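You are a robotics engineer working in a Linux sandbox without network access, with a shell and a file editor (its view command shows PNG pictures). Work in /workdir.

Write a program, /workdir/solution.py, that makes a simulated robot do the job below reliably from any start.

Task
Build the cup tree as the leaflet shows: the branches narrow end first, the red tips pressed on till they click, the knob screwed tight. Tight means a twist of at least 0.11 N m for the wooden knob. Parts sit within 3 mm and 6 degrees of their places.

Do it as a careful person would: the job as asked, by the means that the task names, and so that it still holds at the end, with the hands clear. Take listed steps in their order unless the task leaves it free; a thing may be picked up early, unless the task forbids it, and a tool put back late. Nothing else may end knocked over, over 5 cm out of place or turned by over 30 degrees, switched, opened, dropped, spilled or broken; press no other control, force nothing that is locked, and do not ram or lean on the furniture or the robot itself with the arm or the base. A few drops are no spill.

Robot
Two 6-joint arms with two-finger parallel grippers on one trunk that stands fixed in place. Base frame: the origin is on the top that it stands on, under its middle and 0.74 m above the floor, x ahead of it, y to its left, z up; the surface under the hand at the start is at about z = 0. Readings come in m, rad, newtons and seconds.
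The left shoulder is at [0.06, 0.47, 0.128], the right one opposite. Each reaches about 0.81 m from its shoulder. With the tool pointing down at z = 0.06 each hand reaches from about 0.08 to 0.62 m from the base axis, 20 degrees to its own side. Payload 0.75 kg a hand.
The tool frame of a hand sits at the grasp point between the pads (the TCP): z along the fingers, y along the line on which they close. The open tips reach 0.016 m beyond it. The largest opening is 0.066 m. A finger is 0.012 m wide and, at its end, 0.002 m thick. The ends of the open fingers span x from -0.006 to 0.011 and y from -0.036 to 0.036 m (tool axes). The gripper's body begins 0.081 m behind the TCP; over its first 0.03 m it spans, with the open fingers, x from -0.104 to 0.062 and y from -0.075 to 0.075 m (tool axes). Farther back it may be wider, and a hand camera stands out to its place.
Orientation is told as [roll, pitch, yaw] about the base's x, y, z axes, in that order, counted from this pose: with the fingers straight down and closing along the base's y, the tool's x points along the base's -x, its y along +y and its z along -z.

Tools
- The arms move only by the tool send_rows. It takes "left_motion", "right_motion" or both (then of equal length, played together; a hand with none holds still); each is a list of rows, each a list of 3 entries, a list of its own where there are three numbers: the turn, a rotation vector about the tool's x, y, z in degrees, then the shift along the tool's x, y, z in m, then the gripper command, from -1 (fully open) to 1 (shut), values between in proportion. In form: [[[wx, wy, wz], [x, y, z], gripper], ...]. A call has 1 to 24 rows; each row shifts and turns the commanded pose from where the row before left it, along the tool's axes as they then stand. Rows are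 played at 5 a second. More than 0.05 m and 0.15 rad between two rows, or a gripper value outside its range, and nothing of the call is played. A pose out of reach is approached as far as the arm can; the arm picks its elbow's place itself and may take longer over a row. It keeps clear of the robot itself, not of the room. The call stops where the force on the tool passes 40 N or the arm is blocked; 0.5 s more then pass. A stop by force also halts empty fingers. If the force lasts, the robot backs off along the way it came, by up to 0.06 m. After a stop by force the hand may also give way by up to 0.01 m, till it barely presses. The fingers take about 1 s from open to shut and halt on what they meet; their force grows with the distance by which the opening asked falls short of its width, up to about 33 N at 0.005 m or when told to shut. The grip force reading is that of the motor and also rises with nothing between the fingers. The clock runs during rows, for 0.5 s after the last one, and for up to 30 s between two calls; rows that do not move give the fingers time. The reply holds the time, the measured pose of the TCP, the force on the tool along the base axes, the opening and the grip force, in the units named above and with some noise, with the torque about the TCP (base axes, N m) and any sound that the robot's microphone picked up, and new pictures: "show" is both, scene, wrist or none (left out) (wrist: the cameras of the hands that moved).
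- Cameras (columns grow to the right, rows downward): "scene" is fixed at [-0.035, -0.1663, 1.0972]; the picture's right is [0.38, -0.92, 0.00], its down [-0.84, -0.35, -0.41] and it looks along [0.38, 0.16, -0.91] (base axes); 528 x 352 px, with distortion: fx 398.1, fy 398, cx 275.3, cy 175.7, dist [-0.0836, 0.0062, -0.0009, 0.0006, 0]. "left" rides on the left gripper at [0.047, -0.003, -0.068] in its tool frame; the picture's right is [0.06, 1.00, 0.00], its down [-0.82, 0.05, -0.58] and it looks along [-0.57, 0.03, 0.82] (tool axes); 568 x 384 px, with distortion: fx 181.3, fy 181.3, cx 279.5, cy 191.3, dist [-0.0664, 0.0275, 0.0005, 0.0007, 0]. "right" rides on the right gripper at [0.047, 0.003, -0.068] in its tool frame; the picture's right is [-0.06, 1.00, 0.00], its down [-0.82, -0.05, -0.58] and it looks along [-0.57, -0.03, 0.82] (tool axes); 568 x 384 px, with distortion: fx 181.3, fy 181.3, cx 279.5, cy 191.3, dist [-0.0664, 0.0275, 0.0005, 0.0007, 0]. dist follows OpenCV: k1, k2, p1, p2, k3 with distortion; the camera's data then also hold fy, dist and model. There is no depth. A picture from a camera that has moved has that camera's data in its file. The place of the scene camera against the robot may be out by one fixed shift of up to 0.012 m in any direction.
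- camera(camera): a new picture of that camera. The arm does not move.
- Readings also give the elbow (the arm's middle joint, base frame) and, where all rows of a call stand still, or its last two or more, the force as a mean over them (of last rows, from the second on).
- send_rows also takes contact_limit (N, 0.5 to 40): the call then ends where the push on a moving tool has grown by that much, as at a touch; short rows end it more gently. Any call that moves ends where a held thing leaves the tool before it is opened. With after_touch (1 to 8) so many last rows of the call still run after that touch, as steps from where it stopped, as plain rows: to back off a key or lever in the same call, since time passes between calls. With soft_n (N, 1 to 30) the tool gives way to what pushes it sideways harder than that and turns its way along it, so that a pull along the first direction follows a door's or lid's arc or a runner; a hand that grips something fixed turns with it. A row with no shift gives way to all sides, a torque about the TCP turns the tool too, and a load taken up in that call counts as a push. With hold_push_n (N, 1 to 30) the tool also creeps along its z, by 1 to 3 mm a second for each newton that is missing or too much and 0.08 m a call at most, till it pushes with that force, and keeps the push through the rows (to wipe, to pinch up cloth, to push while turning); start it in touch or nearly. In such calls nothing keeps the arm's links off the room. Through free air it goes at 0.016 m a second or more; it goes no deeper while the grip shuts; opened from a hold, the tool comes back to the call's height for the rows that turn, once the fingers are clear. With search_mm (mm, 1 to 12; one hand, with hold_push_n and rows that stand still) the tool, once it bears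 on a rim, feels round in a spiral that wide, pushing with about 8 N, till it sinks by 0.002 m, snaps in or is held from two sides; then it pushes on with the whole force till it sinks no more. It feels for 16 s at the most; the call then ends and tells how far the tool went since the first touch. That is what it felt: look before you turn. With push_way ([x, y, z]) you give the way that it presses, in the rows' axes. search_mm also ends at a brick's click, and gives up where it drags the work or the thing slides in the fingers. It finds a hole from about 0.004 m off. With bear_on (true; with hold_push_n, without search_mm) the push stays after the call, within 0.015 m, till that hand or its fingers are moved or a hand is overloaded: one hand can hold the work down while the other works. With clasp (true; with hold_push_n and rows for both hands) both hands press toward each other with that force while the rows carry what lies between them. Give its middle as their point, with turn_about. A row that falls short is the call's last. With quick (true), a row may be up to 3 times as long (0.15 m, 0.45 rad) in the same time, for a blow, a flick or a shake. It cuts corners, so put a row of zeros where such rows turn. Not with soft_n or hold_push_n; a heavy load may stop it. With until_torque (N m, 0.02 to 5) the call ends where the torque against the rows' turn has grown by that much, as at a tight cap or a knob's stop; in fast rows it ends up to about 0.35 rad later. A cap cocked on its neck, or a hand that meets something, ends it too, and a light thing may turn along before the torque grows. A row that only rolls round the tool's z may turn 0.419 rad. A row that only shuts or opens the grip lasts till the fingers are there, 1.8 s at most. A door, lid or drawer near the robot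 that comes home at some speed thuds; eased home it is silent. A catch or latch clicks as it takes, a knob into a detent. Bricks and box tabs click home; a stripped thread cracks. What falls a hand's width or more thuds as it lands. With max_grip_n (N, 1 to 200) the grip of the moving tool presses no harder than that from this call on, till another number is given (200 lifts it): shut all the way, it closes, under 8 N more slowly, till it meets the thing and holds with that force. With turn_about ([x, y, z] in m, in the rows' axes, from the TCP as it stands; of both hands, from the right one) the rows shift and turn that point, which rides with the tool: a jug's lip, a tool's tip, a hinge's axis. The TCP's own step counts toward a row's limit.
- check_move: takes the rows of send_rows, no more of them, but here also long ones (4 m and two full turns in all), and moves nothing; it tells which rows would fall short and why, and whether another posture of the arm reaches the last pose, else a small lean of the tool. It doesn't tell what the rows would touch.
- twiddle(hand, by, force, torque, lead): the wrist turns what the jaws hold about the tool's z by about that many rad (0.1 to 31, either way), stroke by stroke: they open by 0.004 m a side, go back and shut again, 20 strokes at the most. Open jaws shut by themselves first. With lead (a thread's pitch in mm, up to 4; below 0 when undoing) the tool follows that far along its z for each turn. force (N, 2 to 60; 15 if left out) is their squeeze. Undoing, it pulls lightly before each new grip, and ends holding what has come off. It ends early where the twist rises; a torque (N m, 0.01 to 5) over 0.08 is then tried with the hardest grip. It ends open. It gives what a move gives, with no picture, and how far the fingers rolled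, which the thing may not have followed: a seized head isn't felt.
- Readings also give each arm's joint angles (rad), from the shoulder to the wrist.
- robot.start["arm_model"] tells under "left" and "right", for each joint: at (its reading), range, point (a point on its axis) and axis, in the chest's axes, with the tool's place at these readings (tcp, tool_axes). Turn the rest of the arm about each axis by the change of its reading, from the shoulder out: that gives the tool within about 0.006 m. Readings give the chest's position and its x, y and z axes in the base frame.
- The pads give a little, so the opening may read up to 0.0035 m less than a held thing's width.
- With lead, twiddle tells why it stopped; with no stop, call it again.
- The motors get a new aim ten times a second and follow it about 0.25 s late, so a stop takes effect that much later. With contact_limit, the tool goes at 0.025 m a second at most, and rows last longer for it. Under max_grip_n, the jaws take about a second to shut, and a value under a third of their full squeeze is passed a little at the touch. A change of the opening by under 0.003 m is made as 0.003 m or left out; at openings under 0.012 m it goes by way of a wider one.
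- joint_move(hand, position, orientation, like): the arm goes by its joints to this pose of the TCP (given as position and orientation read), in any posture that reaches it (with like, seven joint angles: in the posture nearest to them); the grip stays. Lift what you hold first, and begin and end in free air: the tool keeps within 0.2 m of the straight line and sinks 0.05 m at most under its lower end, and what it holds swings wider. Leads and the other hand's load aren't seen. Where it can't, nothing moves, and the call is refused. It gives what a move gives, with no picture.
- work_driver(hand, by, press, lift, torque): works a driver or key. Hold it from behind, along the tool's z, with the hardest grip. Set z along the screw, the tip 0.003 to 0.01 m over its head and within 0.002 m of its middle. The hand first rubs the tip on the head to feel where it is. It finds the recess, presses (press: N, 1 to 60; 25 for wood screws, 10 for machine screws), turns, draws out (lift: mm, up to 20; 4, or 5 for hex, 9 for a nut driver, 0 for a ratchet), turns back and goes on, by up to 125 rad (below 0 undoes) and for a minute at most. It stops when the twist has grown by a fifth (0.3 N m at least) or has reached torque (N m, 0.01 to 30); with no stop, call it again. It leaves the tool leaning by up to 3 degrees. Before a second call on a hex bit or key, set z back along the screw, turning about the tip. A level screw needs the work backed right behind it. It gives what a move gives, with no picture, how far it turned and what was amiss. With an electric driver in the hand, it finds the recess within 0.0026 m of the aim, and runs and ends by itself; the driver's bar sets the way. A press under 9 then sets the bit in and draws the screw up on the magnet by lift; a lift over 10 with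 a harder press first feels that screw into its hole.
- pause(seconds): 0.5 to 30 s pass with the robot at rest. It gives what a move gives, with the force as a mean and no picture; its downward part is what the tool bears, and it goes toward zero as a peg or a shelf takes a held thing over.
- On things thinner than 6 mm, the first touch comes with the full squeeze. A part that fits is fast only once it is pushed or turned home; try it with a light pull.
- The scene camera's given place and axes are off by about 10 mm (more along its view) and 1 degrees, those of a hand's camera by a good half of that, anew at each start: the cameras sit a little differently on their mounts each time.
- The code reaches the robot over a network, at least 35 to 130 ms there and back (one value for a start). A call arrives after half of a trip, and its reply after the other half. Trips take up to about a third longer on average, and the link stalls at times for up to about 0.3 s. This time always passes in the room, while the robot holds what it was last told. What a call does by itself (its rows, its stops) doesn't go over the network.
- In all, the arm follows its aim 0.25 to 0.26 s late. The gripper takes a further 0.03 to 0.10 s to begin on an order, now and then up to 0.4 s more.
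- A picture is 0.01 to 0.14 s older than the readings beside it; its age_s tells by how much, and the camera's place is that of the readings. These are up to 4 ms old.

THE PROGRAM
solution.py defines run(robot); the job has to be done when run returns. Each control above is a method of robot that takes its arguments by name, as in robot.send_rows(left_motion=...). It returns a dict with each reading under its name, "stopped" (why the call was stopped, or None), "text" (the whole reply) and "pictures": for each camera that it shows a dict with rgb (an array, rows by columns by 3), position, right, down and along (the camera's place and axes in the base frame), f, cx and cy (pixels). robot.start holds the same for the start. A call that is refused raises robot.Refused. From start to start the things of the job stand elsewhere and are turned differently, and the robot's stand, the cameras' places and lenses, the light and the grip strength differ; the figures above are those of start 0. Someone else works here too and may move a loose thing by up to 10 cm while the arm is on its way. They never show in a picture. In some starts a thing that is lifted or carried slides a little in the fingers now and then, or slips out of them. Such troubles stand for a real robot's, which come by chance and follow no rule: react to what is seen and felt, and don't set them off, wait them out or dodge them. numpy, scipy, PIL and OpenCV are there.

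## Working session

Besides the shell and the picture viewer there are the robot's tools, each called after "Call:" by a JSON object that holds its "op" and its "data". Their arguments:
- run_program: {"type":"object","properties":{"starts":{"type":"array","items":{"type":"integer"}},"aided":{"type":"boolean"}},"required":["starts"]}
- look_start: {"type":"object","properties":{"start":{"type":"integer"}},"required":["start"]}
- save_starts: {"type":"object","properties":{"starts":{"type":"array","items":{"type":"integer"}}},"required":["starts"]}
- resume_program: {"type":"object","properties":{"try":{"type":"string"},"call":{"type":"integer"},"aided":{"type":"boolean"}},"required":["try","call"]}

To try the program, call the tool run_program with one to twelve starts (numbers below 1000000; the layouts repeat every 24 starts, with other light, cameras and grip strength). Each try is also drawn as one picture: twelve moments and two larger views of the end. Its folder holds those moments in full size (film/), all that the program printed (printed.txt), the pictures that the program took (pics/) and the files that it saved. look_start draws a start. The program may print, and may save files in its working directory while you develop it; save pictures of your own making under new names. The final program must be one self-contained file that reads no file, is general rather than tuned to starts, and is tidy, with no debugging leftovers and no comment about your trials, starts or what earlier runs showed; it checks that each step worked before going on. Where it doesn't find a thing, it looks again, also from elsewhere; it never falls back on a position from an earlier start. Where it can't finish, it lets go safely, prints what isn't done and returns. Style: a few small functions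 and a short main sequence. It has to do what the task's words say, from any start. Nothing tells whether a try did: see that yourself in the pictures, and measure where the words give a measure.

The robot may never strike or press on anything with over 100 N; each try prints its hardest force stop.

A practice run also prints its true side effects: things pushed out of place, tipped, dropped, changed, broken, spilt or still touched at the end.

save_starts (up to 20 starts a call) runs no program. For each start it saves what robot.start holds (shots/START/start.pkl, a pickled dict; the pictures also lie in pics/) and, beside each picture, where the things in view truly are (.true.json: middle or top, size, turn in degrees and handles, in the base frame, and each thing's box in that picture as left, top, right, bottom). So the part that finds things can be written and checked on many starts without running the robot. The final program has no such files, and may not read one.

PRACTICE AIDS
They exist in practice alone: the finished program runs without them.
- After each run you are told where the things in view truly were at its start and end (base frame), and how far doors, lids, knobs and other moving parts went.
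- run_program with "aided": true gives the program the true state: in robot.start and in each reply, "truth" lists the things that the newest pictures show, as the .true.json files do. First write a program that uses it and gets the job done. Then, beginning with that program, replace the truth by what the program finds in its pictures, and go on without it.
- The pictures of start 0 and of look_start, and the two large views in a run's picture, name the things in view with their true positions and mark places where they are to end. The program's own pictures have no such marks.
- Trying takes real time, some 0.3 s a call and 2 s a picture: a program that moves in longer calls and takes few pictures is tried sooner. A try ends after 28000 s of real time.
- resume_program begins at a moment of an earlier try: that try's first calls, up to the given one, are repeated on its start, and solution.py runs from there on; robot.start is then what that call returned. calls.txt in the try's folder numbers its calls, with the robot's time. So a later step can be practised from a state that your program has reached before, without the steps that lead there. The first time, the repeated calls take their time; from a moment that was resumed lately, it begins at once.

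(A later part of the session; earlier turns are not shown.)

```bash
cd /workdir && cat runs/051_start170/dbg.txt | cut -c1-260 | sed -n '220,420p' | grep -v feed; ls runs/051_start170 runs/051_start170/pics | head -60
```

```text
[416] peck [ 3.7 -2.1  0.5]
[418] hold 0.59 0.76 0.76 1 [63.   0.2 36.8] [ 0.  -0.   0.1] 64.8
[420] hold 0.72 0.72 0.74 2 [62.9  0.2 36.8] [-0.  0.  0.] 64.9
[420] spot [0. 0. 0.]
[423] crept [-0.   0.2  3.3]
[426] peck [ 3.9 -1.2  1.4]
[427] spot [-0.2  0.   0. ]
[435] crept [-0.4 -0.5  2.2]
[438] peck [ 1.4 -1.8  0.7]
[439] spot [-0.2  0.5  0. ]
[444] crept [ 0.  -0.2  2.8]
[447] peck [ 2.3 -1.4  0.9]
[449] hold 0.65 0.72 0.7 3 [62.9  0.1 36.4] [ 2.6 -0.2 -5.4] 65.6
[450] hold 0.67 0.73 0.69 4 [62.9  0.1 35.9] [ 2.5 -0.1 -5. ] 66.2
[450] spot [-0.5  0.5  0. ]
[456] crept [0.1 0.2 2.1]
[459] peck [ 2.2 -2.2  1.4]
[460] spot [-0.5  0.5  0. ]
[464] crept [ 0.3 -0.6  2.7]
[467] peck [ 2.9 -2.6  1.6]
[468] spot [-0.5  0.5  0. ]
[475] crept [ 0.7 -0.3  2.5]
[478] peck [ 3.1 -1.6  1.7]
[480] hold 0.63 0.74 0.73 1 [66.4  0.3 27.8] [-0.1 -0.   0.3] 72.8
[482] hold 0.78 0.78 0.75 2 [66.4  0.3 27.7] [ 0.  -0.  -0.2] 73.0
[482] spot [-0.8  0.5  0. ]
[486] crept [ 0.1 -0.7  2.4]
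[489] peck [ 2.1 -1.4  1. ]
[490] spot [-0.8  0.5  0. ]
[497] crept [0.2 0.4 2.6]
[500] peck [ 1.3 -1.1  0.9]
[501] spot [-1.   0.8  0. ]
[505] crept [0.3 0.1 2.3]
[508] peck [ 2.1 -1.   0.7]
[510] Trouble: the branch does not go on
[538] locate 0.7 [395.5  88.9   0. ] 172.8
[538] tree [0.13, 0.14, 0.27, 0.24]
[538] colour [0. 0. 0. 0. 0. 0. 0. 0.]
[538] colour [0. 0.]
[538] colour [0.  0.  0.  0.1 0.1 0.1]
[538] colour [0.  0.  0.  0.  0.1 0.1 0.1]
[538] colour [0. 0.]
[538] branches [0.61, 0.58, 0.55, 0.36]
[538] found [('bra', 0.481, 0.362), ('bra', 0.436, 0.351), ('bra', 0.391, 0.34), ('red', 0.203, 0.222), ('red', 0.234, 0.16), ('red', 0.329, -0.046), ('red', 0.144, 0.075), ('kno', 0.404, -0.016)] [[0.53, 0.16], [0.52, -0.52]]
[540] hold 0.66 0.71 0.71 3 [66.9  0.2 27.1] [ 1.3 -0.3 -3.4] 73.4
[543] hold 0.65 0.65 0.7 4 [67.1  0.1 26.5] [ 0.4 -0.1 -2.5] 73.9
[543] spot [0. 0. 0.]
[549] crept [ 0.5 -0.1  2.9]
[558] peck [  1.5  -0.5 -17.7]
[563] stand 0.69 468 [-0.4 -0.1  0.3] [0.1 0.1 1.5]
[569] lifted 0.1 [-15.5  17.3 -19. ] 0.0216 angle 0.0 shift [-25.  20.   0.] [ 0.85  0.57  0.78 -0.04  1.81  0.04]
[573] expect [370.2 106.9   0. ] 174.6
[574] locate 0.67 [373.2 103.5   0. ] 172.5
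[574] handy {0: 2.44, 3: 2.44}
[578] see branch 0.64 102 [ 0.3 -0.5 -1.4]
[580] see branch 0.63 104 [ 0.3 -0.   0. ]
[582] reached [-0.3 -0.2 -0.2] spin 330.0 3.05
[583] grip 0.0112
[586] hold 0.79 0.79 0.79 1 [26.4 -0.1 75. ] [-0.  0. -0.] 19.1
[588] hold 0.74 0.75 0.77 2 [26.6 -0.1 74.9] [ 0.3  0.1 -0.2] 19.2
[588] stand 0.7 289 [-0.9 -0.1 -0.4] [ 0.2 -0.5  0.2]
[591] hold 0.77 0.77 0.77 3 [26.7 -0.  74.9] [ 0.1  0.  -0.1] 19.2
[591] stand 0.66 274 [-0.6 -0.5 -0.5] [ 0.2 -0.5 -0.7]
[591] spot [0. 0. 0.]
[595] crept [-0.3  0.   2.6]
[605] peck [ -0.3  -1.1 -21.2]
[608] stand 0.63 325 [ 0.2 -0.5 -0. ] [ 0.2 -0.5  1.5]
[608] branch 0 0.73 75 foot [-0.  -0.3 -0.9] end [-1.   2.1 89.1]
[608] handy {3: 2.44}
[612] see branch 0.67 102 [-1.5 -0.8 -0.9]
[614] see branch 0.63 104 [ 0.7  0.3 -1.3]
[617] reached [ 0.3 -0.   0.2] spin 330.0 3.04
[618] grip 0.0112
[621] hold 0.69 0.73 0.73 1 [29.8 -0.6 75.2] [ 0.  -0.  -0.1] 20.3
[623] hold 0.79 0.79 0.76 2 [30.  -0.7 75. ] [ 0.1 -0.1 -0.2] 20.3
[623] stand 0.69 380 [0.7 1.3 0.1] [-0.2 -0.1 -1.2]
[628] hold 0.82 0.82 0.78 3 [30.1 -0.8 74.8] [ 0.2 -0.1 -0.2] 20.3
[628] stand 0.69 314 [0.2 0.2 0.3] [-0.1 -0.1  0.2]
[628] spot [0. 0. 0.]
[632] crept [0.2 0.2 2.9]
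[642] peck [ -0.9   0.6 -21.1]
[645] stand 0.66 396 [-0.8 -0.6  0.4] [ 0.2 -0.2  0.2]
[645] branch 3 0.79 75 foot [0.1 0.2 0.3] end [-1.   0.4 90.3]
[645] yaws [0.  0.  0.  2.4 2.4 2.4 2.4 2.4 2.4 4.3 4.9 4.9 4.9 4.9 4.9 4.7 4.7 2.4 2.4 2.4 2.4 2.4 1.6 0. ]
[648] stand 0.68 397 [1.8 0.7 0.3] [ 0.1 -0.3 -0.2]
[654] lifted 1.1 [ -8.2   9.2 -17.6] 0.0216 angle -180.0 shift [0. 0. 0.] [ 0.86  0.44  1.03 -0.04  1.69  1.59]
[659] expect [372.2 104.5   0. ] -7.4
[660] locate 0.65 [372.9 104.8   0. ] -7.2
[660] handy {1: 2.44, 2: 2.44}
[664] see branch 0.61 102 [-3.  -0.9 -1.8]
[666] see branch 0.59 104 [ 1.3  0.  -1.4]
[672] reached [0.4 0.6 0.7] spin 320.0 3.04
[673] grip 0.0112
[676] hold 0.56 0.72 0.72 1 [28.9  0.1 73.9] [-0.  0.  0.] 20.7
[678] hold 0.72 0.74 0.72 2 [29.   0.1 73.7] [ 0.1  0.1 -0.3] 20.7
[678] stand 0.67 271 [-1.6  0.9 -0.4] [ 0.2 -0.5 -0.3]
[680] hold 0.75 0.76 0.73 3 [29.1  0.2 73.6] [ 0.2 -0.  -0.4] 20.7
[680] stand 0.65 266 [ 0.5 -0.3 -0.2] [ 0.1 -0.5 -0.1]
[680] spot [0. 0. 0.]
[685] crept [0.3 0.1 1.8]
[695] peck [ -1.   -0.7 -21.1]
[698] stand 0.61 323 [-0.2 -0.  -0.4] [ 0.1 -0.4  0. ]
[698] branch 2 0.72 75 foot [ 0.  -0.1 -0.3] end [-0.4  0.9 89.7]
[698] handy {1: 2.44}
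[702] see branch 0.62 102 [-3.7 -0.1 -1.3]
[704] see branch 0.58 104 [ 0.8 -0.2 -0.4]
[706] reached [ 0.  -0.   0.1] spin 320.0 3.05
[707] grip 0.0112
[710] hold 0.72 0.73 0.73 1 [30.6 -0.  75. ] [ 0.  -0.   0.1] 21.1
[712] hold 0.81 0.81 0.77 2 [30.8 -0.1 74.7] [ 0.2 -0.  -0.2] 21.1
[712] stand 0.69 353 [0.3 0.3 0. ] [-0.3 -0.2  0.2]
[715] hold 0.82 0.82 0.78 3 [30.9 -0.1 74.5] [ 0.3 -0.1 -0.3] 21.1
[715] stand 0.7 285 [-0.3  0.5 -0.1] [-0.  -0.1  0.4]
[715] spot [0. 0. 0.]
[719] crept [-0.2 -0.5  3.4]
[730] peck [ -1.1   0.8 -20.8]
[733] stand 0.64 350 [ 0.9  0.4 -0.1] [-0.3 -0.   0. ]
[733] branch 1 0.8 75 foot [ 0.2  0.  -0.6] end [-0.3  1.4 89.4]
[733] handy {1: 2.31, 2: 2.31}
[738] see red tip 0.83 66 [ 0.5 -1.5 -1.7]
[740] see red tip 0.82 66 [ 0.9  0.3 -1.6]
[746] reached [-0.4  0.1 -0.1] spin 260.0 2.53
runs/051_start170:
calls.txt
dbg.txt
film
film.png
log.pkl
moves.pkl
pics
printed.txt
seen.pkl
shots.pkl
solution.py

runs/051_start170/pics:
000_left.json
000_left.png
000_right.json
000_right.png
000_scene.json
000_scene.png
002_left.json
002_left.png
004_left.json
004_left.png
006_left.json
006_left.png
009_left.json
009_left.png
011_left.json
011_left.png
013_left.json
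013_left.png
016_left.json
016_left.png
018_left.json
018_left.png
021_left.json
021_left.png
023_left.json
023_left.png
027_left.json
027_left.png
033_left.json
033_left.png
035_left.json
035_left.png
041_left.json
041_left.png
044_left.json
044_left.png
053_left.json
053_left.png
055_left.json
055_left.png
057_left.json
057_left.png
059_left.json
059_left.png
062_left.json
062_left.png
```

```bash
cd /workdir && cat src/i_build.py
```

```text
# ------------------------------------------------------------------ the stand

NEAR_STAND = freedom([0.003 * X, 0.003 * Y, 0.0004 * Z], [0.006 * X, 0.006 * Y, 0.02 * Z])
POST_GRASP, POST_WIDTH = 0.188, 0.0214


def see_stand(bench):
    """Look at the stand from where the hand is. Returns the picture and the stand's pose as it shows there."""
    hand, guess = bench.hand, bench.stand
    view = hand.look()
    blockers = placed(bench.tree[len(STAND):], guess)
    if hand.part:
        check_hold(hand, view)
        blockers += placed(hand.part.rods, hand.pose)
    fit = Fit([(view, STAND, blockers)], guess, guess @ STAND_MIDDLE, NEAR_STAND)
    dbg('stand', round(fit.match, 2), fit.count, mm(fit.pose @ STAND_MIDDLE - guess @ STAND_MIDDLE), deg(rotvec(fit.pose.R @ guess.R.T)))  #D
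    if fit.match < 0.45:
        raise Trouble("the stand is not where it was")
    bench.stand = Pose(fit.pose @ STAND_MIDDLE, fit.pose.R).upright
    return view, fit.pose


def over_post(bench, opening):
    """The hand's room for work on the top of the post."""
    sides = [rod for part in [*bench.branches.values(), *bench.tips.values()] for rod in part.rods]
    return Space(bench.hand.arm, bench.surroundings() + placed(STAND[-4:] + sides, bench.stand), opening)


def way_to_post(bench, shift, angle):
    """How to take the post for this shift and turn: the hold and the way. A post too far off for
    upright fingers is taken with leaning ones; these can only shift it."""
    for hold in [on_roll_axis(bench.hand, POST_GRASP)] + [leaning(POST_GRASP, lean) for lean in (-0.3, 0.3, -0.6, 0.6)]:
        way = best_way(over_post(bench, 0.044), bench.stand, hold, [0.03 * Z, 0 * Z, shift + 0.025 * Z], ALL_ROUND,
                       lambda tool, q: -abs(q[5] + angle / 2))
        if way:
            return hold, way
    raise Trouble("the hand cannot get at the post")


def ease_over(hand, point):
    """How much at ease the arm is with upright fingers over a knob on a stand at this point."""
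    out = (point - hand.arm.shoulder) * [1, 1, 0]
    tool = Pose(point + 0.03 * Z, about(2, bearing(out))) @ on_roll_axis(hand, POST_TOP + KNOB.grasp).inv
    return min(hand.arm.ease(hand.arm.joints(tool)), 4 * (norm(out) - 0.2))


def place_in_reach(bench, point=Z, apart=0.0):
    """The stand's own pose if the hand can work on it there, else the nearest one with a clear way to it.
    It is at least this far apart from the point."""
    here = bench.stand.p
    if ease_over(bench.hand, here) > 0.1 and norm(here - point) > apart:
        return bench.stand
    shifts = Chart((0, 0), 0.2, 0.005).points.reshape(-1, 3)
    ways = here + np.linspace(0, 1, 6)[:, None, None] * shifts + 0.005 * Z
    room = np.min([thing.distance(ways) for thing in bench.surroundings()], 0) - BASE_RADIUS
    blocked = (room.min(0) < np.minimum(room[0], 0.008)) | (np.linalg.norm(here + shifts - point, axis=1) < apart)
    for k in np.argsort(np.linalg.norm(shifts, axis=1) + 1.5 * np.maximum(0.04 - room[-1], 0) + blocked):
        if ease_over(bench.hand, here + shifts[k]) > 0.2:
            return bench.stand + shifts[k]
    raise Trouble("there is no place for the stand within reach")


def carry_stand(hand, shift, angle):
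    """Lift the gripped stand clear of the table, shift and turn it, and set it down again."""
    rest, height = hand.aimed, hand.pose.p[2] + (0.018 if norm(shift) > 0.01 else 0.006)
    while hand.pose.p[2] < height and hand.aimed.p[2] < rest.p[2] + 0.05:
        rise(hand, 0.006)
    dbg('lifted', mm(hand.pose.p[2] - height), np.round(hand.force, 1), hand.opening, 'angle', deg(angle), 'shift', mm(shift), np.round(hand.q, 2))  #D
    if hand.shift(shift, 0.006):
        hand.roll(np.clip(hand.aim[5] + angle, -2.9, 2.9), 0.15)
    hand.shift((rest.p - hand.aimed.p) * Z, 0.004)


def move_stand(bench, goal):
    """Take the stand by its post and bring it to the goal."""
    hand = bench.hand
    for _ in range(7):
        shift, angle = goal.p - bench.stand.p, wrap(goal.yaw - bench.stand.yaw)
        if abs(angle) < 0.14 and norm(shift) < 0.01:
            return
        put_away(bench)
        hold, way = way_to_post(bench, shift, angle)
        hand.set_opening(0.044)
        bench.travel(hand, way.postures[0])
        grasp = see_stand(bench)[1] @ (POST_GRASP * Z)
        hand.settle(Pose(grasp - POST_GRASP * Z, bench.stand.R).spun(way.spin) @ hold.inv, within=0.0012)
        hand.set_opening(0)
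        if abs(hand.opening - POST_WIDTH) > 0.004:
            raise Trouble("the fingers did not close on the post")
        held = hand.pose.inv @ bench.stand
        carry_stand(hand, shift, angle if way.tool.z[2] < -0.99 else 0)
        bench.stand = Pose(hand.pose @ held @ (POST_GRASP * Z), (hand.pose @ held).R).upright
        let_go(hand, 0.03 * Z)
        dbg('expect', mm(bench.stand.p), deg(bench.stand.yaw))  #D
        bench.stand = locate_tree(bench, [hand.look()], 0.2 + 0.4 * abs(angle))
        bench.awkward.clear()
    raise Trouble("the stand does not go where it should")


# ------------------------------------------------------ the branches and tips

SPINS = np.radians(np.arange(130, 231, 10))
SPOTS = np.array([(x, y, 0) for x in np.arange(-4, 4.1, 0.25) for y in np.arange(-4, 4.1, 0.25)]) / 1000
ENGAGED = 0.006
STEEPER, FIRM_SHOVE = np.radians(16), 55
FINGER_END = Pose([0.004, 0, 0.017], about(1, np.pi))


def around_socket(bench, stand, k, opening):
    """The hand's room for work at socket k, with the stand like this."""
    others = [part for parts in (bench.branches, bench.tips) for j, part in parts.items() if j != k]
    return Space(bench.hand.arm, bench.surroundings() + placed(STAND + [rod for part in others for rod in part.rods], stand), opening)


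def way_to_fit(bench, stand, kind, k, hold):
    """The best way to bring a part held like this to its place at socket k."""
    mouth, depth = (stand @ SOCKETS[k], SOCKET_DEPTH) if kind is BRANCH else (stand @ BRANCH_SEATS[k] @ BRANCH_END, TIP_DEPTH)
    return best_way(around_socket(bench, stand, k, kind.width + 0.016), mouth, hold, np.outer([0.03, 0, -depth - 0.002], mouth.z),
                    SPINS, lambda tool, q: -4 * (tool.z[2] + 0.9))


def way_to_press(bench, stand, k):
    """The best way to press on the tip of branch k with shut fingers. They press more steeply than the
    branch runs, which keeps the stand from tipping or sliding."""
    target = Pose(stand @ TIP_SEATS[k] @ (TIP.length * Z), (stand @ SOCKETS[k]).R @ about(1, STEEPER))
    return best_way(around_socket(bench, stand, k, 0), target, FINGER_END, np.outer([0.025, 0, -0.006], target.z), ALL_ROUND,
                    lambda tool, q: 0.5 * tool.R[:, 0] @ target.R[:, 0])


def handy_sockets(bench, stand, kind, sockets):
    """Those of the sockets that the hand can serve well with the stand like this: socket to merit."""
    ways = {k: way_to_fit(bench, stand, kind, k, leaning(kind.grasp)) for k in sockets}
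    return {k: way.merit for k, way in ways.items()
            if way and way.roomy and way.merit > 1.6 and (kind is BRANCH or way_to_press(bench, stand, k))}


def next_socket(bench, kind, sockets):
    """One of these sockets that the hand can serve, a lower one first, after turning the stand if need be."""
    handy = handy_sockets(bench, bench.stand, kind, sockets - bench.awkward)
    if not handy:
        place = place_in_reach(bench)
        turned = [place.spun(yaw) for yaw in np.radians(np.arange(0, 360, 15))]
        merits = np.array([sum(handy_sockets(bench, stand, kind, sockets).values()) for stand in turned])
        steady = merits + 0.3 * (np.roll(merits, 1) + np.roll(merits, -1))
        steady[[-1, 0, 1]] = 0
        dbg('yaws', np.round(merits, 1))  #D
        move_stand(bench, turned[np.argmax(steady * (merits > 0))])
        handy = handy_sockets(bench, bench.stand, kind, sockets)
    if not handy:
        raise Trouble("the hand cannot get at the sockets that are left")
    dbg('handy', {k: round(float(m), 2) for k, m in handy.items()})  #D
    return max(handy, key=lambda k: handy[k] - k % 2)


def see_branch(bench, k, sights):
    """Fit the branch in socket k to a new picture and the earlier sights of it. Returns its pose."""
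    hand, (view, stand) = bench.hand, see_stand(bench)
    sights.append((view.moved_to(stand.inv @ view.pose), placed(hand.part.rods, stand.inv @ hand.pose) if hand.part else []))
    fit = fit_in_socket(sights, k)
    dbg('branch', k, round(fit.match, 2), fit.count, 'foot', mm(BRANCH_SEATS[k].inv @ fit.pose.p), 'end', mm(BRANCH_SEATS[k].inv @ (fit.pose @ (0.09 * Z))))  #D
    if fit.match < 0.42:
        raise Trouble("the branch is not in its socket")
    bench.branches[k] = Part(BRANCH, fit.pose)
    return stand @ fit.pose


def line_up(hand, way, locate):
    """Bring the held part close before its place, whose mouth `locate` finds by sight. Returns the mouth."""
    hand.settle((locate() @ Pose(0.01 * Z)).spun(way.spin) @ hand.part.pose.inv, hand.part.pose.p, 0.002)
    return locate()


def peck(hand, mouth, spin, depth):
    """Feed the held part into the mouth to this depth, or until it meets something.
    Returns where its end has got to, in the mouth's frame."""
    hold, gap = hand.part.pose, 0.0025
    start = (mouth @ Pose(gap * Z)).spun(spin) @ hold.inv
    hand.creep(start, -mouth.z, hold.p)
    dbg('crept', mm(mouth.inv @ (hand.pose @ hold.p)))  #D
    gone = hand.feed(start, -mouth.z, gap + min(depth, ENGAGED), 0.0035)
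    if gone >= gap + ENGAGED:
        gone = hand.feed(start, -mouth.z, gap + depth - 0.0015, 0.006, gone)
    end = mouth.inv @ (hand.pose @ hold.p)
    dbg('peck', mm(end))  #D
    return end


def nearness(a, b, width):
    return np.exp(-0.5 * ((a - b) ** 2).sum(-1) / width ** 2)


def slide_on(bench, way, locate, depth, is_on):
    """Bring the held part to its place and slide it in or on, until `is_on` says so of the mouth.
    After each meeting with a rim, it is tried at the spot that is then the likeliest."""
    hand, chance = bench.hand, nearness(SPOTS, 0, 0.0015)
    bench.travel(hand, way.postures[0])
    for attempt in range(12):
        if attempt % 3 == 0:
            mouth = line_up(hand, way, locate)
        spot = SPOTS[np.argmax(nearness(SPOTS[:, None], SPOTS, 0.001) @ chance)]
        dbg('spot', mm(spot))  #D
        end = spot + peck(hand, mouth @ Pose(spot), way.spin, depth)
        if is_on(mouth):
            return
        chance *= 1 - 0.85 * nearness(SPOTS, end * [1, 1, 0], 0.0012)
        hand.steer(hand.pose + (0.009 - end[2]) * mouth.z, touching=True)
    hand.part.balked = True
    hand.shift(0.025 * mouth.z)
    raise Trouble("the %s does not go on" % hand.part.kind.name)


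def sunk(hand, mouth):
    """How far the held part's end is past the mouth."""
    return -(mouth.inv @ (hand.pose @ hand.part.pose.p))[2]


def take_for(bench, kind, k):
    """Fetch a part for socket k. Returns the way to it with the part as it then lies in the fingers."""
    hand = bench.hand
    fetch(bench, kind)
    way = way_to_fit(bench, bench.stand, kind, k, hand.part.pose)
    if way is None:
        bench.awkward.add(k)
        raise Trouble("the %s cannot be brought to its place as it is held" % kind.name)
    return way


def fit_branch(bench, k):
    hand = bench.hand
    slide_on(bench, take_for(bench, BRANCH, k), lambda: see_stand(bench)[1] @ SOCKETS[k], SOCKET_DEPTH,
             lambda mouth: sunk(hand, mouth) > ENGAGED - 0.001)
    let_go(hand, -0.035 * hand.pose.z)
    see_branch(bench, k, [])


def fit_tip(bench, k):
    hand, sights = bench.hand, []

    def is_on(mouth):
        if sunk(hand, mouth) > ENGAGED - 0.001:
            check_hold(hand, hand.look())
        if (hand.pose @ hand.part.pose).z @ mouth.z < 0.97:
            hand.part.balked = True
            hand.shift(0.03 * mouth.z)
            raise Trouble("the red tip has turned in the fingers")
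        return sunk(hand, mouth) > ENGAGED - 0.001

    way = take_for(bench, TIP, k)
    hand.heard = []
    slide_on(bench, way, lambda: see_branch(bench, k, sights) @ BRANCH_END, TIP_DEPTH, is_on)
    bench.tips[k] = Part(TIP, bench.stand.inv @ hand.pose @ hand.part.pose)
    if "snap" in hand.heard:
        bench.clicked.add(k)
    let_go(hand, -0.03 * hand.pose.z)


def see_tip(bench, k):
    """Look at the tip on branch k. Returns the middle of its top."""
    view, stand = see_stand(bench)
    guess = stand @ bench.tips[k].pose
    free = freedom([0.002 * guess.R[:, 0], 0.002 * guess.R[:, 1], 0.002 * guess.z], 0.02 * guess.R.T[:2])
    fit = Fit([(view, TIP.shape, ())], guess, guess.p, free, (10, 4))
    dbg('tip', k, round(fit.match, 2), fit.count, mm((stand @ TIP_SEATS[k]).inv @ fit.pose.p))  #D
    if fit.match < 0.5 or not shows_colour([view], redness, fit.pose @ (TIP.length / 2 * Z)):
        raise Trouble("the red tip is not on its branch")
    bench.tips[k].pose = stand.inv @ fit.pose
    return fit.pose @ (TIP.length * Z)


def push_tip(bench, k, way, forces):
    """Set the shut fingers on the tip and push with each of these forces, until it clicks. True if it did."""
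    hand, push, upward = bench.hand, way.tool.z, bench.stand.R @ SOCKETS[k].R[:, 0]

    def before_tip(gap):
        return way.tool + (see_tip(bench, k) + 0.001 * upward - gap * push - way.tool @ FINGER_END.p)

    hand.settle(before_tip(0.011), FINGER_END.p, 0.002)
    start = before_tip(0.003)
    hand.creep(start, push, FINGER_END.p)
    hand.heard = []
    hand.feed(start, push, 0.014, 0.003)
    rest, give = hand.aim, hand.give(FINGER_END.p, push)
    for force in forces:
        if "snap" in hand.heard or not hand.follow([rest + force * give], touching=True):
            break
        dbg('  press', force, mm((hand.pose @ FINGER_END.p - start @ FINGER_END.p) @ (bench.stand @ SOCKETS[k]).R), np.round(hand.force @ (bench.stand @ SOCKETS[k]).R, 1), hand.heard)  #D
    hand.slide(start + -0.022 * push, 0.01)
    dbg('CLICK' if "snap" in hand.heard else 'NO CLICK', k, force)  #D
    return "snap" in hand.heard


def press_tip(bench, k):
    """Press on the tip ever harder, and at last with one firm shove, until it clicks."""
    hand, way = bench.hand, way_to_press(bench, bench.stand, k)
    if way is None:
        bench.awkward.add(k)
        raise Trouble("the hand cannot press that tip")
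    put_away(bench)
    hand.set_opening(0)
    bench.travel(hand, way.postures[0])
    if not (push_tip(bench, k, way, range(10, 46, 5)) or push_tip(bench, k, way, [FIRM_SHOVE])):
        print("A tip took a firm shove without a click; it seems to be home already.")
    bench.clicked.add(k)
    see_tip(bench, k)
```

```bash
cd /workdir && cat src/a_geom.py src/c_parts.py
```

```text
"""Build the cup tree: four branches, four red tips, then the wooden knob."""
import collections
import contextlib
import copy
import itertools
import re

import cv2
import numpy as np
from scipy.optimize import least_squares
from scipy.sparse.csgraph import dijkstra
from scipy.spatial.transform import Rotation

X, Y, Z = np.eye(3)
RNG = np.random.default_rng(0)


class Trouble(Exception):
    """A step did not go as planned."""


# ------------------------------------------------------------------ geometry

def unit(v):
    v = np.asarray(v, float)
    return v / np.maximum(np.linalg.norm(v, axis=-1, keepdims=True), 1e-12)


def norm(v):
    return float(np.linalg.norm(v))


def turn(w):
    return Rotation.from_rotvec(w).as_matrix()


def rotvec(R):
    return Rotation.from_matrix(R).as_rotvec()


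def about(axis, angle):
    """Rotation about the x (0), y (1) or z (2) axis, for one angle or an array of them."""
    i, j = (axis + 1) % 3, (axis + 2) % 3
    R = np.zeros(np.shape(angle) + (3, 3))
    R[..., axis, axis] = 1
    R[..., i, i] = R[..., j, j] = np.cos(angle)
    R[..., j, i] = np.sin(angle)
    R[..., i, j] = -R[..., j, i]
    return R


def swing(a, b):
    """The least rotation that takes direction a to direction b."""
    c = np.cross(a, b)
    return turn(unit(c) * np.arctan2(norm(c), a @ b))


def wrap(angle, period=2 * np.pi):
    return (angle + period / 2) % period - period / 2


def heading(angle):
    return np.array([np.cos(angle), np.sin(angle), 0.0])


def bearing(v):
    return np.arctan2(v[1], v[0])


class Pose:
    """A rigid placement; a @ b chains two, a @ points carries points."""

    def __init__(self, p=(0, 0, 0), R=np.eye(3)):
        self.p, self.R = np.array(p, float), np.array(R, float)

    def __matmul__(self, other):
        if isinstance(other, Pose):
            return Pose(self.R @ other.p + self.p, self.R @ other.R)
        return np.asarray(other, float) @ self.R.T + self.p

    def __add__(self, shift):
        return Pose(self.p + shift, self.R)

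    @property
    def inv(self):
        return Pose(-self.p @ self.R, self.R.T)

    @property
    def z(self):
        return self.R[:, 2]

    @property
    def yaw(self):
        return bearing(self.R[:, 0])

    @property
    def upright(self):
        """The same place and yaw, flat on the table."""
        return Pose(self.p * [1, 1, 0], about(2, self.yaw))

    def spun(self, angle):
        return Pose(self.p, self.R @ about(2, angle))

    def turned(self, R, pivot):
        return Pose(pivot + R @ (self.p - pivot), R @ self.R)

    def towards(self, other, share):
        w = rotvec(self.R.T @ other.R)
        return Pose(self.p + share * (other.p - self.p), self.R @ turn(share * w))

    def gap(self, other):
        return norm(other.p - self.p), norm(rotvec(self.R.T @ other.R))


# ---------------------------------------------------------------- kinematics

UPPER_ARM, UPPER_BEND, FOREARM, WRIST_TO_TCP = 0.3059, 0.196, 0.3, 0.1997
JOINT_LOW = np.array([-3.05, -1.81, 0.035, -3.05, -1.83, -3.05])
JOINT_HIGH = np.array([3.05, 1.22, 3.10, 3.05, 2.199, 3.05])
FLANGE = about(1, np.pi / 2)


class Linkage:
    """The six-joint arm on one side; the left one mirrors the right.
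    `offsets` (of the joints) and `bias` (of the tool) tell how it differs from its readings."""

    def __init__(self, side):
        self.mirror = -1 if side == "left" else 1
        self.shoulder = np.array([0.06, -0.47 * self.mirror, 0.128])
        self.offsets, self.bias = np.zeros(6), Pose()

    def links(self, postures):
        """Elbow, wrist, tool position and tool axes for one posture or an array of them."""
        q = (postures + self.offsets).T
        waist = about(2, self.mirror * q[0])
        elbow = self.shoulder + UPPER_ARM * (waist @ about(1, q[1] + UPPER_BEND))[..., 2]
        fore = waist @ about(1, q[1] + q[2] - np.pi / 2)
        wrist = elbow + FOREARM * fore[..., 0]
        R = fore @ about(0, self.mirror * q[3]) @ about(1, q[4]) @ about(0, self.mirror * q[5]) @ FLANGE
        return elbow, wrist, wrist + R @ (WRIST_TO_TCP * Z + self.bias.p), R @ self.bias.R

    def tool(self, q):
        return Pose(*self.links(q)[2:])

    def joints(self, pose):
        """Joint readings for a tool pose, or None beyond the arm's length."""
        pose = pose @ self.bias.inv
        w = pose.p - WRIST_TO_TCP * pose.z - self.shoulder
        out, span = np.hypot(w[0], w[1]), norm(w)
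        if not 0.05 < span < UPPER_ARM + FOREARM - 1e-4:
            return None
        waist = np.arctan2(w[1], w[0])
        up = np.arctan2(out, w[2]) - np.arccos((UPPER_ARM ** 2 + span ** 2 - FOREARM ** 2) / (2 * UPPER_ARM * span))
        fore = np.arctan2(UPPER_ARM * np.cos(up) - w[2], out - UPPER_ARM * np.sin(up))
        M = (about(2, waist) @ about(1, fore)).T @ pose.R @ FLANGE.T
        q = [self.mirror * waist, up - UPPER_BEND, fore + np.pi / 2 - up + UPPER_BEND,
             self.mirror * np.arctan2(M[1, 0], -M[2, 0]), np.arccos(np.clip(M[0, 0], -1, 1)),
             self.mirror * np.arctan2(M[0, 1], M[0, 2])]
        return q - self.offsets

    def torques(self, q, point, force):
        """The joint torques that put this force on a point that rides with the tool."""
        return np.array([(self.tool(q + 1e-5 * e) @ point - self.tool(q) @ point) @ force for e in np.eye(6)]) / 1e-5

    def ease(self, postures):
        """How far (about rad) the worst of these postures is from limits and singular postures, and from
        where the robot stops its tool to keep clear of itself."""
        if postures is None:
            return -1.0
        q = np.atleast_2d(postures)
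        _, wrist, tool, _ = self.links(q)
        wrist_out, tool_out, from_pole = np.linalg.norm([wrist - self.shoulder, tool - self.shoulder, tool] * (X + Y), axis=2)
        margins = [q - JOINT_LOW, JOINT_HIGH - q, q[:, 2] - 0.3, q[:, 4] - 0.25, 2.5 - abs(q[:, 3]),
                   5 * (wrist_out - 0.1), 10 * (tool_out - 0.152), 20 * (from_pole - 0.075),
                   10 * (0.604 - np.linalg.norm(wrist - self.shoulder, axis=1))]
        return min(margin.min() for margin in margins)

    def through(self, poses):
        """Postures for a run of poses, or None if one is out of reach or the wrist would flip."""
        postures = [self.joints(pose) for pose in poses]
        if any(q is None for q in postures) or abs(np.diff(postures, axis=0)).max(initial=0) > 1:
            return None
        return np.array(postures)


# ----------------------------------------------------------------- the parts

BASE_RADIUS, POST_TOP, STUD_TOP = 0.065, 0.2, 0.211
SLANT = np.radians(44.5)
STAND_MIDDLE = 0.1 * Z


def socket(k):
    """The mouth of socket k in the stand's frame: z points out of it, x up towards the post."""
    R = about(2, k * np.pi / 2) @ about(1, SLANT) @ about(2, np.pi)
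    return Pose(0.0315 * heading(k * np.pi / 2) + (0.1559 if k % 2 else 0.1008) * Z, R)


SOCKETS = [socket(k) for k in range(4)]
ROUND_STAND = [Rod(0 * Z, 0.0065 * Z, BASE_RADIUS, rings=[(0, 0.0653, 1), (1, 0.0657, 0)], step=1),
               Rod(0.0065 * Z, 0.0195 * Z, 0.015, rings=[(1, 0.015, 0)], step=0.006),
               Rod(0.02 * Z, POST_TOP * Z, 0.011, rings=[(1, 0.0107, 0)], step=0.004),
               Rod(POST_TOP * Z, STUD_TOP * Z, 0.0037, rings=[(1, 0.0037, 0)])]
ROUND_STAND += [Rod(z * Z, (z + 0.0292) * Z, 0.013, 1, [(0, 0.013, 0), (1, 0.013, 0)]) for z in (0.0556, 0.1114)]
STAND = ROUND_STAND + [Rod(s.p - 0.04 * s.z, s.p, 0.0083, 1, [(1, 0.0083, 0), (1, 0.0052, 1)], 0.002) for s in SOCKETS]

# A part's frame sits in the end that goes on first, with z towards its other end.
# The pads take it at `grasp`, or at `waist` if it has toppled; `width` is what the fingers then read.
Kind = collections.namedtuple("Kind", "name length radius grasp waist width shape")
BRANCH = Kind("branch", 0.09, 0.0062, 0.074, 0.078, 0.0114, [
    Rod(0 * Z, 0.022 * Z, 0.0051, rings=[(0, 0.0051, 0)], step=0.002),
    Rod(0.026 * Z, 0.09 * Z, 0.0063, rings=[(1, 0.0061, 0), (1, 0.0053, 1)])])
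TIP = Kind("red tip", 0.019, 0.009, 0.0155, 0.009, 0.0168, [
    Rod(0 * Z, 0.017 * Z, 0.0091, rings=[(0, 0.0091, 0), (0, 0.0067, 1), (1, 0.0091, 0)], step=0.0012),
    Rod(0.017 * Z, 0.019 * Z, 0.003, step=1)])
KNOB = Kind("knob", 0.035, 0.017, 0.028, 0.024, 0.0322, [
    Rod(0 * Z, 0.013 * Z, 0.012, rings=[(0, 0.0118, 0), (0, 0.004, 1)], step=0.002),
    Rod(0.018 * Z, 0.031 * Z, 0.0168, rings=[(0, 0.0168, 0), (1, 0.0166, 0)], step=0.002),
    Rod(0.031 * Z, 0.035 * Z, 0.012, step=1)])
LYING, ON_RIMS, UPSIDE_DOWN = np.radians([90, 75, 180])
SOCKET_DEPTH, TIP_DEPTH, DROOP = 0.022, 0.0115, 0.07
BRANCH_END = Pose(BRANCH.length * Z)

# The parts in their places, in the stand's frame. A branch droops by the play it has in its socket.
BRANCH_SEATS = [s @ Pose(-SOCKET_DEPTH / 2 * Z, about(1, -DROOP)) @ Pose(-SOCKET_DEPTH / 2 * Z) for s in SOCKETS]
TIP_SEATS = [seat @ BRANCH_END @ Pose(-TIP_DEPTH * Z) for seat in BRANCH_SEATS]
KNOB_STARTED, KNOB_SEAT = Pose((STUD_TOP - 0.004) * Z), Pose(POST_TOP * Z)

HOLDER_SIZE = np.array([0.182, 0.048, 0.024])
SLOT_DEPTH = 0.018
SLOTS = [Pose([x, 0, HOLDER_SIZE[2] - SLOT_DEPTH]) for x in (-0.069, -0.023, 0.023, 0.069)]
LEAFLET = Pose(R=about(1, np.radians(20))) @ Pose([0.02, 0, 0.142])
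LEAFLET_SIZE = np.array([0.04, 0.42, 0.284])


def placed(shape, pose):
    return [rod.placed(pose) for rod in shape]


def resting(kind, point, yaw=0.0, tilt=0.0):
    """The pose of a part that rests at this point of the table, tilted like this from standing."""
    pose = Pose(point * [1, 1, 0], about(2, yaw) @ about(1, tilt)) @ Pose(-kind.length / 2 * Z)
    return pose + max(rod.radius * np.sin(tilt) - min(rod.start[2], rod.end[2]) for rod in placed(kind.shape, pose)) * Z


class Part:
    """A branch, tip or knob. Its pose is in the frame of what bears it: the table, a hand or the stand.
    It is `doubtful` if it may have toppled since it was last seen from close by."""

    def __init__(self, kind, pose, doubtful=False):
        self.kind, self.pose, self.doubtful = kind, pose, doubtful

    @property
    def standing(self):
        return self.pose.z[2] > 0.7

    @property
    def rods(self):
        return placed(self.kind.shape, self.pose)

    @property
    def middle(self):
        return self.pose @ (self.kind.length / 2 * Z)

    @property
    def spheres(self):
        length, radius = self.kind.length, self.kind.radius
        return [np.r_[self.pose @ (z * Z), radius] for z in np.linspace(radius, length - radius, int(length / radius / 1.5))]


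# Per finger: corners of its tip (camera side first), then a point far back on the edge from each.
FINGER_POINTS = {-1: np.array([[8.9, 0.55, 17.7], [-0.75, -0.05, 16.2], [15.2, 15.6, -15], [-19.9, 5.3, -35]]) / 1000,
                 1: np.array([[9.15, 0.5, 17.35], [-0.55, -0.15, 15.95], [15.95, 13.8, -15], [-18.6, 4.9, -35]]) / 1000}
PAD = np.array([0.0035, 0, 0.006])


def finger_points(side, opening):
    return (FINGER_POINTS[side] + Y * opening / 2) * [1, side, 1]


def finger_shape(opening):
    lines = []
    for side in (-1, 1):
        near, far, near_back, far_back = finger_points(side, opening)
        lines += [Line(near, near_back, X + side * Y, 16), Line(near, far, Z - side * Y, 6),
                  Line(far, far_back, -X - side * Y, 16)]
    return lines


def blank_fingers(view):
    """Mark the pixels that the fingers cover."""
    rows, columns = view.blind.shape
    for side, border in ((-1, 0), (1, columns)):
        near, far, near_back, far_back = view.project(view.tool @ finger_points(side, view.opening))
        low = far + (far_back - far) * (rows - far[1]) / max(far_back[1] - far[1], 1)
        corners = [near, far, low, (border, rows), (border, near_back[1] - 12), near_back]
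        cv2.fillPoly(view.blind, [np.round(corners).astype(np.int32)], 1)
    view.blind = cv2.dilate(view.blind, np.ones((5, 5), np.uint8))


# The robot's own camera pole and the feet of its arms.
ROBOT = [Block(Pose([-0.15, 0, 0.6]), [0.36, 0.07, 1.2]), Rod(0 * Z, 0.06 * Z, 0.05)]
ROBOT += [Rod([0.06, y, 0], [0.06, y, z], radius) for y in (-0.47, 0.47) for z, radius in ((0.025, 0.105), (0.16, 0.06))]
```

```bash
cd /workdir && cat src/h_pick.py
```

```text
# ------------------------------------------------- picking up and putting down

LEAN, ELBOW_ROOM = np.radians(20), 0.23
ALL_ROUND = np.radians(np.arange(0, 360, 10))


def leaning(grasp, lean=LEAN, pad=PAD):
    """A hold (a thing's pose in the tool's frame) that leans its lower end into the camera's sight."""
    return Pose(pad, about(1, lean + np.pi)) @ Pose(-grasp * Z)


def on_roll_axis(hand, grasp):
    """A hold that keeps a thing's axis on that of the wrist's last joint."""
    return hand.arm.bias.inv @ Pose((PAD[2] + grasp) * Z, about(1, np.pi))


def usual_hold(hand, kind):
    return on_roll_axis(hand, kind.grasp) if kind is KNOB else leaning(kind.grasp)


def other_holds(part):
    """Holds for a part that is hard to get at, the best first. With the first four, a toppled part can be
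    set down a quarter turn nearer to standing; the rest only serve to get it into the open."""
    kind = part.kind
    if part.standing:
        return [leaning(kind.grasp, lean) for lean in np.radians([20, 35, -20, 50, -35])]
    tilt = np.degrees(np.arccos(np.clip(part.pose.z[2], -1, 1)))
    pad = PAD + max(0.013 - (part.pose @ (kind.waist * Z))[2], 0) * Z
    leans = np.radians([tilt - 36, 53 - tilt, tilt - 29, 60 - tilt, tilt, -tilt, tilt + 30, -tilt - 30])
    holds = [leaning(kind.waist, lean, pad) for lean in leans]
    if kind is BRANCH:
        holds += [leaning(grasp, lean, pad) for grasp in (0.05, 0.03) for lean in leans[4:]]
    elif abs(tilt - 90) < 5:
        holds.append(Pose(pad, about(0, np.pi / 2)) @ Pose(-kind.length / 2 * Z))
    return holds


def way_to_take(bench, hand, part, hold):
    space = Space(hand.arm, bench.obstacles(but=part), part.kind.width + 0.019)

    def liking(tool, q):
        headroom = space.room([tool + 0.08 * Z, tool + 0.105 * Z, tool + 0.13 * Z])[1]
        return 30 * np.clip(headroom, 0, ROOM) - 0.1 * abs(q[5]) - 0.2 * abs(q[3])

    spins = ALL_ROUND if abs(part.pose.z[2]) > 0.7 or abs(hold.z[1]) > 0.7 else [0, np.pi]
    return best_way(space, part.pose, hold, [0.06 * Z, 0.03 * Z, 0.004 * Z], spins, liking)


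def seek(sights, part):
    """Fit a loose part to these sights, from where it should be and, failing a good match, from places round it."""
    free = freedom([0.004 * X, 0.004 * Y, 0.001 * Z], [0.005 * X, 0.005 * Y, 0.05 * Z])
    fits = [Fit(sights, part.pose, part.middle, free)]
    if fits[0].match < 0.72:
        fits += [Fit(sights, part.pose + by, part.middle + by, free) for by in Chart((0, 0), 0.014, 0.007).points.reshape(-1, 3)]
    return max(fits, key=lambda fit: fit.match)


def fit_rests(view, part, rests, blockers):
    """Find the part's colour in a picture and fit each of these rests (yaw, tilt) there; none if it doesn't show."""
    kind, chart = part.kind, Chart(part.middle, 0.1, 0.002)
    spots = (spot_bars if kind is BRANCH else spot_tips if kind is TIP else spot_knobs)([view], chart)
    place = min((spot.p for spot in spots), key=lambda place: norm(place - part.middle), default=Z)
    if norm(place - part.middle) > 0.05:
        return []
    poses = [resting(kind, place, *rest) for rest in rests]
    if kind is not BRANCH:
        pixel, waists = view.project(place + kind.waist * Z), [pose @ (kind.waist * Z) for pose in poses]
        poses = [pose + (view.at_height(pixel, waist[2]) - waist) for pose, waist in zip(poses, waists)]
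    free = freedom([0.003 * X, 0.003 * Y, 0.001 * Z], [0.01 * X, 0.01 * Y, 0.12 * Z])
    return [Fit([(view, kind.shape, blockers)], pose, Part(kind, pose).middle, free, (8, 4)) for pose in poses]


def inspect(bench, part):
    """Look at a doubtful part from several sides, to learn where and how it rests.
    In a close call it is taken to rest as was expected."""
    kind, tilts = part.kind, (LYING, ON_RIMS) if part.kind is KNOB else (LYING,)
    rests = [(0, 0), (0, UPSIDE_DOWN), *itertools.product(ALL_ROUND[::3], tilts)]
    if kind is BRANCH:
        rests = [(bearing(way * part.pose.z), LYING) for way in (1, -1)]
    views = look_round(bench, bench.hand, part.middle, 4, close=True)
    fits = list(filter(None, (fit_rests(view, part, rests, placed(bench.tree, bench.stand)) for view in views)))
    expected = [1 + 0.12 * (resting(kind, part.middle, *rest).z @ part.pose.z > 0.9) for rest in rests]
    evidence = np.array([[fit.count * (fit.match - 0.4) for fit in row] for row in fits]).reshape(-1, len(rests)) * expected
    dbg('inspect', kind.name, len(fits), np.round(evidence.sum(0), 0))  #D
    best = np.argmax(evidence.sum(0))
    if evidence[:, best].sum() <= 0:
        bench.tried.append(part.middle)
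        raise Trouble("the %s is not where it was" % kind.name)
    seen = Part(kind, fits[np.argmax(evidence[:, best])][best].pose)
    part.pose, part.doubtful = resting(kind, seen.middle, bearing(seen.pose.z), rests[best][1]), False
    dbg('rests', mm(part.middle), deg(bearing(seen.pose.z)), deg(rests[best][1]))  #D


def reach_for(bench, hand, part, hold):
    """Bring the open fingers round a loose part, looking at it on the way down. Returns the hold that comes of it."""
    kind, way = part.kind, way_to_take(bench, hand, part, hold)
    if way is None:
        raise Trouble("the %s hand cannot get at the %s" % (hand.side, kind.name))
    hand.set_opening(kind.width + 0.019)
    bench.travel(hand, way.postures[0])
    others = [rod for other in bench.loose if other is not part for rod in other.rods]
    grasp = (hold.inv @ PAD) * Z
    for height in (0.06, 0.025):
        hand.settle(part.pose.spun(way.spin) @ hold.inv + height * Z, within=0.003)
        fit = seek([(hand.look(), kind.shape, others)], part)
        dbg('see', kind.name, round(fit.match, 2), fit.count, mm(fit.pose.p - part.pose.p))  #D
        if fit.match < 0.4:
            raise Trouble("the %s is not where it was" % kind.name)
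        part.pose = part.pose + (fit.pose @ grasp - part.pose @ grasp) * [1, 1, 0]
    goal = part.pose.spun(way.spin) @ hold.inv
    if part.standing:
        hand.settle(goal)
    else:
        hand.creep(goal + 0.004 * Z, -Z, PAD)
        hand.feed(goal + 0.004 * Z, -Z, 0.004, 0.003)
    dbg('reached', mm(hand.pose.p - goal.p), 'spin', deg(way.spin), round(way.merit, 2))  #D
    return hold + (hand.pose.inv @ (part.pose @ grasp) - hold @ grasp) * [1, 0, 1]


def pick(bench, hand, part, hold):
    """Take a loose part and lift it. A lying branch that turns out to be taken by its narrow end is left there."""
    bench.tried.append(part.middle)
    hold = reach_for(bench, hand, part, hold)
    hand.set_opening(0)
    dbg('grip', hand.opening)  #D
    if abs(hand.opening - part.kind.width) > 0.004:
        raise Trouble("the fingers did not close on the %s" % part.kind.name)
    if part.kind is BRANCH and not part.standing and hand.opening < BRANCH.width - 0.0011:
        part.pose = resting(BRANCH, part.middle, bearing(-part.pose.z), LYING)
        return let_go(hand, 0.06 * Z)
    bench.loose.remove(part)
    part.pose, part.guess, part.views, part.balked, hand.part = hold, hold, [], False, part
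    rise(hand, 0.03)
    rise(hand, 0.04)
    check_hold(hand, hand.look())


def rise(hand, height):
    if not hand.shift(height * Z, 0.012):
        raise Trouble("the %s hand was stopped as it rose" % hand.side)


def play_in_fingers(kind, shift, tilt):
    """The motions of a part between the pads. The knob's round head doesn't show its tilt."""
    return freedom([shift * X, 0.0007 * Y, shift * Z], [0.006 * X, (0.006 if kind is KNOB else tilt) * Y, 0.006 * Z])


def check_hold(hand, view):
    """Measure anew how the part lies in the fingers."""
    part = hand.part
    sight = (view.moved_to(hand.camera), part.kind.shape, ())
    small, large = play_in_fingers(part.kind, 0.0015, 0.025), play_in_fingers(part.kind, 0.004, 0.1)
    firm, slid = Fit([sight], part.pose, PAD, 0.3 * small, (2,)), Fit([sight], part.pose, PAD, large, (24, 8))
    if slid.match > firm.match + 0.1:
        part.guess, part.views = slid.pose, []
    part.views.append(sight)
    fit = Fit(part.views, part.guess, PAD, small, (6,))
    dbg('hold', *np.round([firm.match, slid.match, fit.match], 2), len(part.views), mm(fit.pose.p), mm(slid.pose.p - fit.pose.p), deg(np.arctan2(-fit.pose.z[0], -fit.pose.z[2])))  #D
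    part.pose = fit.pose


def let_go(hand, back):
    """Open the fingers round what they hold and draw them back."""
    width, hand.part = hand.opening, None
    hand.set_opening(width + 0.016)
    hand.shift(back, 0.012)


def put_down(bench, hand):
    """Set the held part on the table, at the first free place that the hand can get to."""
    part = hand.part
    space = Space(hand.arm, bench.obstacles(), part.kind.width + 0.016)
    ways = ((place, best_way(space, place, part.pose, [0.05 * Z, 0.01 * Z], ALL_ROUND, lambda tool, q: -0.1 * norm(q - hand.q)))
            for place in free_places(bench, part.kind, hand))
    place, way = next(((place, way) for place, way in ways if way and way.roomy), (None, None))
    if way is None:
        raise Trouble("there is no place to put the %s down" % part.kind.name)
    dbg('put', mm(place.p), np.round(place.z, 2), np.round(way.tool.z, 2))  #D
    bench.travel(hand, way.postures[0])
    check_hold(hand, hand.look())
    above = place.spun(way.spin) @ part.pose.inv + 0.007 * Z
    hand.settle(above + 0.022 * Z, within=0.003)
    hand.creep(above, -Z, part.pose.p)
    hand.nudge(above + -hand.feed(above, -Z, 0.014, 0.003) * Z)
    bench.loose.append(Part(part.kind, place, doubtful=True))
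    let_go(hand, 0.06 * Z)


def free_places(bench, kind, hand):
    """Poses for the part in this hand, where it reaches and the left hand can take the part well.
    The best come first, and those nearest to standing."""
    points = Chart((0.27, 0.2), 0.33, 0.03).points.reshape(-1, 3)
    room = np.min([thing.distance(points + 0.01 * Z) for thing in bench.obstacles()], 0) - kind.length / 2
    room = np.minimum(room, np.linalg.norm(points - bench.stand.p, axis=1) - 0.14)
    reaches = np.array([np.linalg.norm((points - each.arm.shoulder)[:, :2], axis=1) for each in (hand, bench.hand)])
    strain = abs(reaches - np.clip(reaches, 0.27, 0.52)).max(0)
    cost = 3 * np.maximum(0.06 - room, 0) + 3 * strain + 0.1 * np.linalg.norm(points - hand.pose.p, axis=1)
    points = points[[k for k in np.argsort(cost) if room[k] > 0.01 and 0.05 < points[k, 0] < 0.5][:60]]
    lean = np.arccos(np.clip(-hand.part.pose.z[2], -1, 1))
    rests = [[(0, 0)], [(yaw, LYING) for yaw in ALL_ROUND[::6]], [(0, UPSIDE_DOWN)]][kind is BRANCH:]
    for place in (resting(kind, point, yaw, tilt) for alike in rests for point in points for yaw, tilt in alike if abs(tilt - lean) < 1.15):
        part = Part(kind, place)
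        way = way_to_take(bench, bench.hand, part, usual_hold(bench.hand, kind) if part.standing else other_holds(part)[0])
        if way and way.merit > 1.4:
            yield place


def put_back(bench):
    """Stand the held branch in an empty slot of the holder, or else lay it on the table."""
    hand = bench.hand
    slots = [bench.holder @ slot for slot in SLOTS] if bench.holder else []
    mouths = [slot + SLOT_DEPTH * Z for slot in slots if all(norm(part.pose.p - slot.p) > 0.02 for part in bench.loose)]
    space = Space(hand.arm, bench.obstacles(), BRANCH.width + 0.016)
    ways = [(best_way(space, mouth, hand.part.pose, [0.03 * Z, 0 * Z, -SLOT_DEPTH * Z], ALL_ROUND), mouth) for mouth in mouths]
    way, mouth = max(ways, key=lambda pair: pair[0].merit if pair[0] else -9, default=(None, None))
    if way is None:
        return put_down(bench, hand)

    def locate():
        check_hold(hand, hand.look())
        return mouth

    slide_on(bench, way, locate, SLOT_DEPTH, lambda mouth: sunk(hand, mouth) > ENGAGED)
    bench.loose.append(Part(BRANCH, mouth + -SLOT_DEPTH * Z))
    let_go(hand, 0.05 * Z)


def put_away(bench):
    """Empty both hands."""
    if bench.helper.part:
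        put_down(bench, bench.helper)
    bench.park(bench.helper)
    if bench.hand.part and bench.hand.part.kind is BRANCH:
        put_back(bench)
    elif bench.hand.part:
        put_down(bench, bench.hand)


def ways_to_bring(bench, part):
    """For each hand and hold with which a part can be taken at all: rating, merit of the way, hand, hold.
    After setbacks the ratings vary, so that a way that failed isn't taken each time."""
    for hand, (rank, hold) in itertools.product((bench.hand, bench.helper), enumerate(other_holds(part))):
        way = way_to_take(bench, hand, part, hold)
        if way:
            drawbacks = 0.5 * min(rank, 6) + 0.4 * (hand is bench.helper)
            yield way.merit - drawbacks + 0.2 * bench.setbacks * RNG.normal(), way.merit, hand, hold


def bring(bench, part):
    """Move a part that is far off, hemmed in or toppled, so that the left hand can take it in the usual way.
    If the stand is in the way, move that first."""
    ways, apart = list(ways_to_bring(bench, part)), norm(part.middle - bench.stand.p)
    if apart < ELBOW_ROOM and all(merit < 1.2 for _, merit, _, _ in ways):
        aside = place_in_reach(bench, part.middle, max(apart + 0.05, 0.19))
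        if norm(aside.p - part.middle) > apart + 0.03:
            return move_stand(bench, aside)
    if not ways:
        bench.tried.append(part.middle)
        raise Trouble("neither hand can get at the %s" % part.kind.name)
    _, _, hand, hold = max(ways, key=lambda way: way[0])
    dbg('bring', hand.side, deg(np.arctan2(-hold.z[0], -hold.z[2])))  #D
    if hand is bench.helper:
        bench.park(bench.hand)
        if not hand.calibrated:
            call_helper(bench)
    pick(bench, hand, part, hold)
    put_away(bench)


def fetch(bench, kind):
    """Take a loose part of this kind into the left hand, unless it holds one well."""
    hand, hold = bench.hand, usual_hold(bench.hand, kind)
    if hand.part and hand.part.kind is kind and not hand.part.balked and hand.part.pose.z @ hold.z > 0.98:
        return
    put_away(bench)
    for _ in range(12):
        parts = [part for part in bench.loose if part.kind is kind]
        if not parts:
            raise Trouble("no loose %s is to be seen" % kind.name)
        ways = [part.standing and way_to_take(bench, hand, part, hold) for part in parts]
        merits = {part: way.merit if way else 0 for part, way in zip(parts, ways)}
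        part = max(parts, key=lambda part: merits[part] - 3 * bench.tries_at(part))
        if part.doubtful:
            inspect(bench, part)
        elif merits[part] < 0.6:
            bring(bench, part)
        else:
            return pick(bench, hand, part, hold)
    raise Trouble("no %s comes to stand within reach" % kind.name)
```

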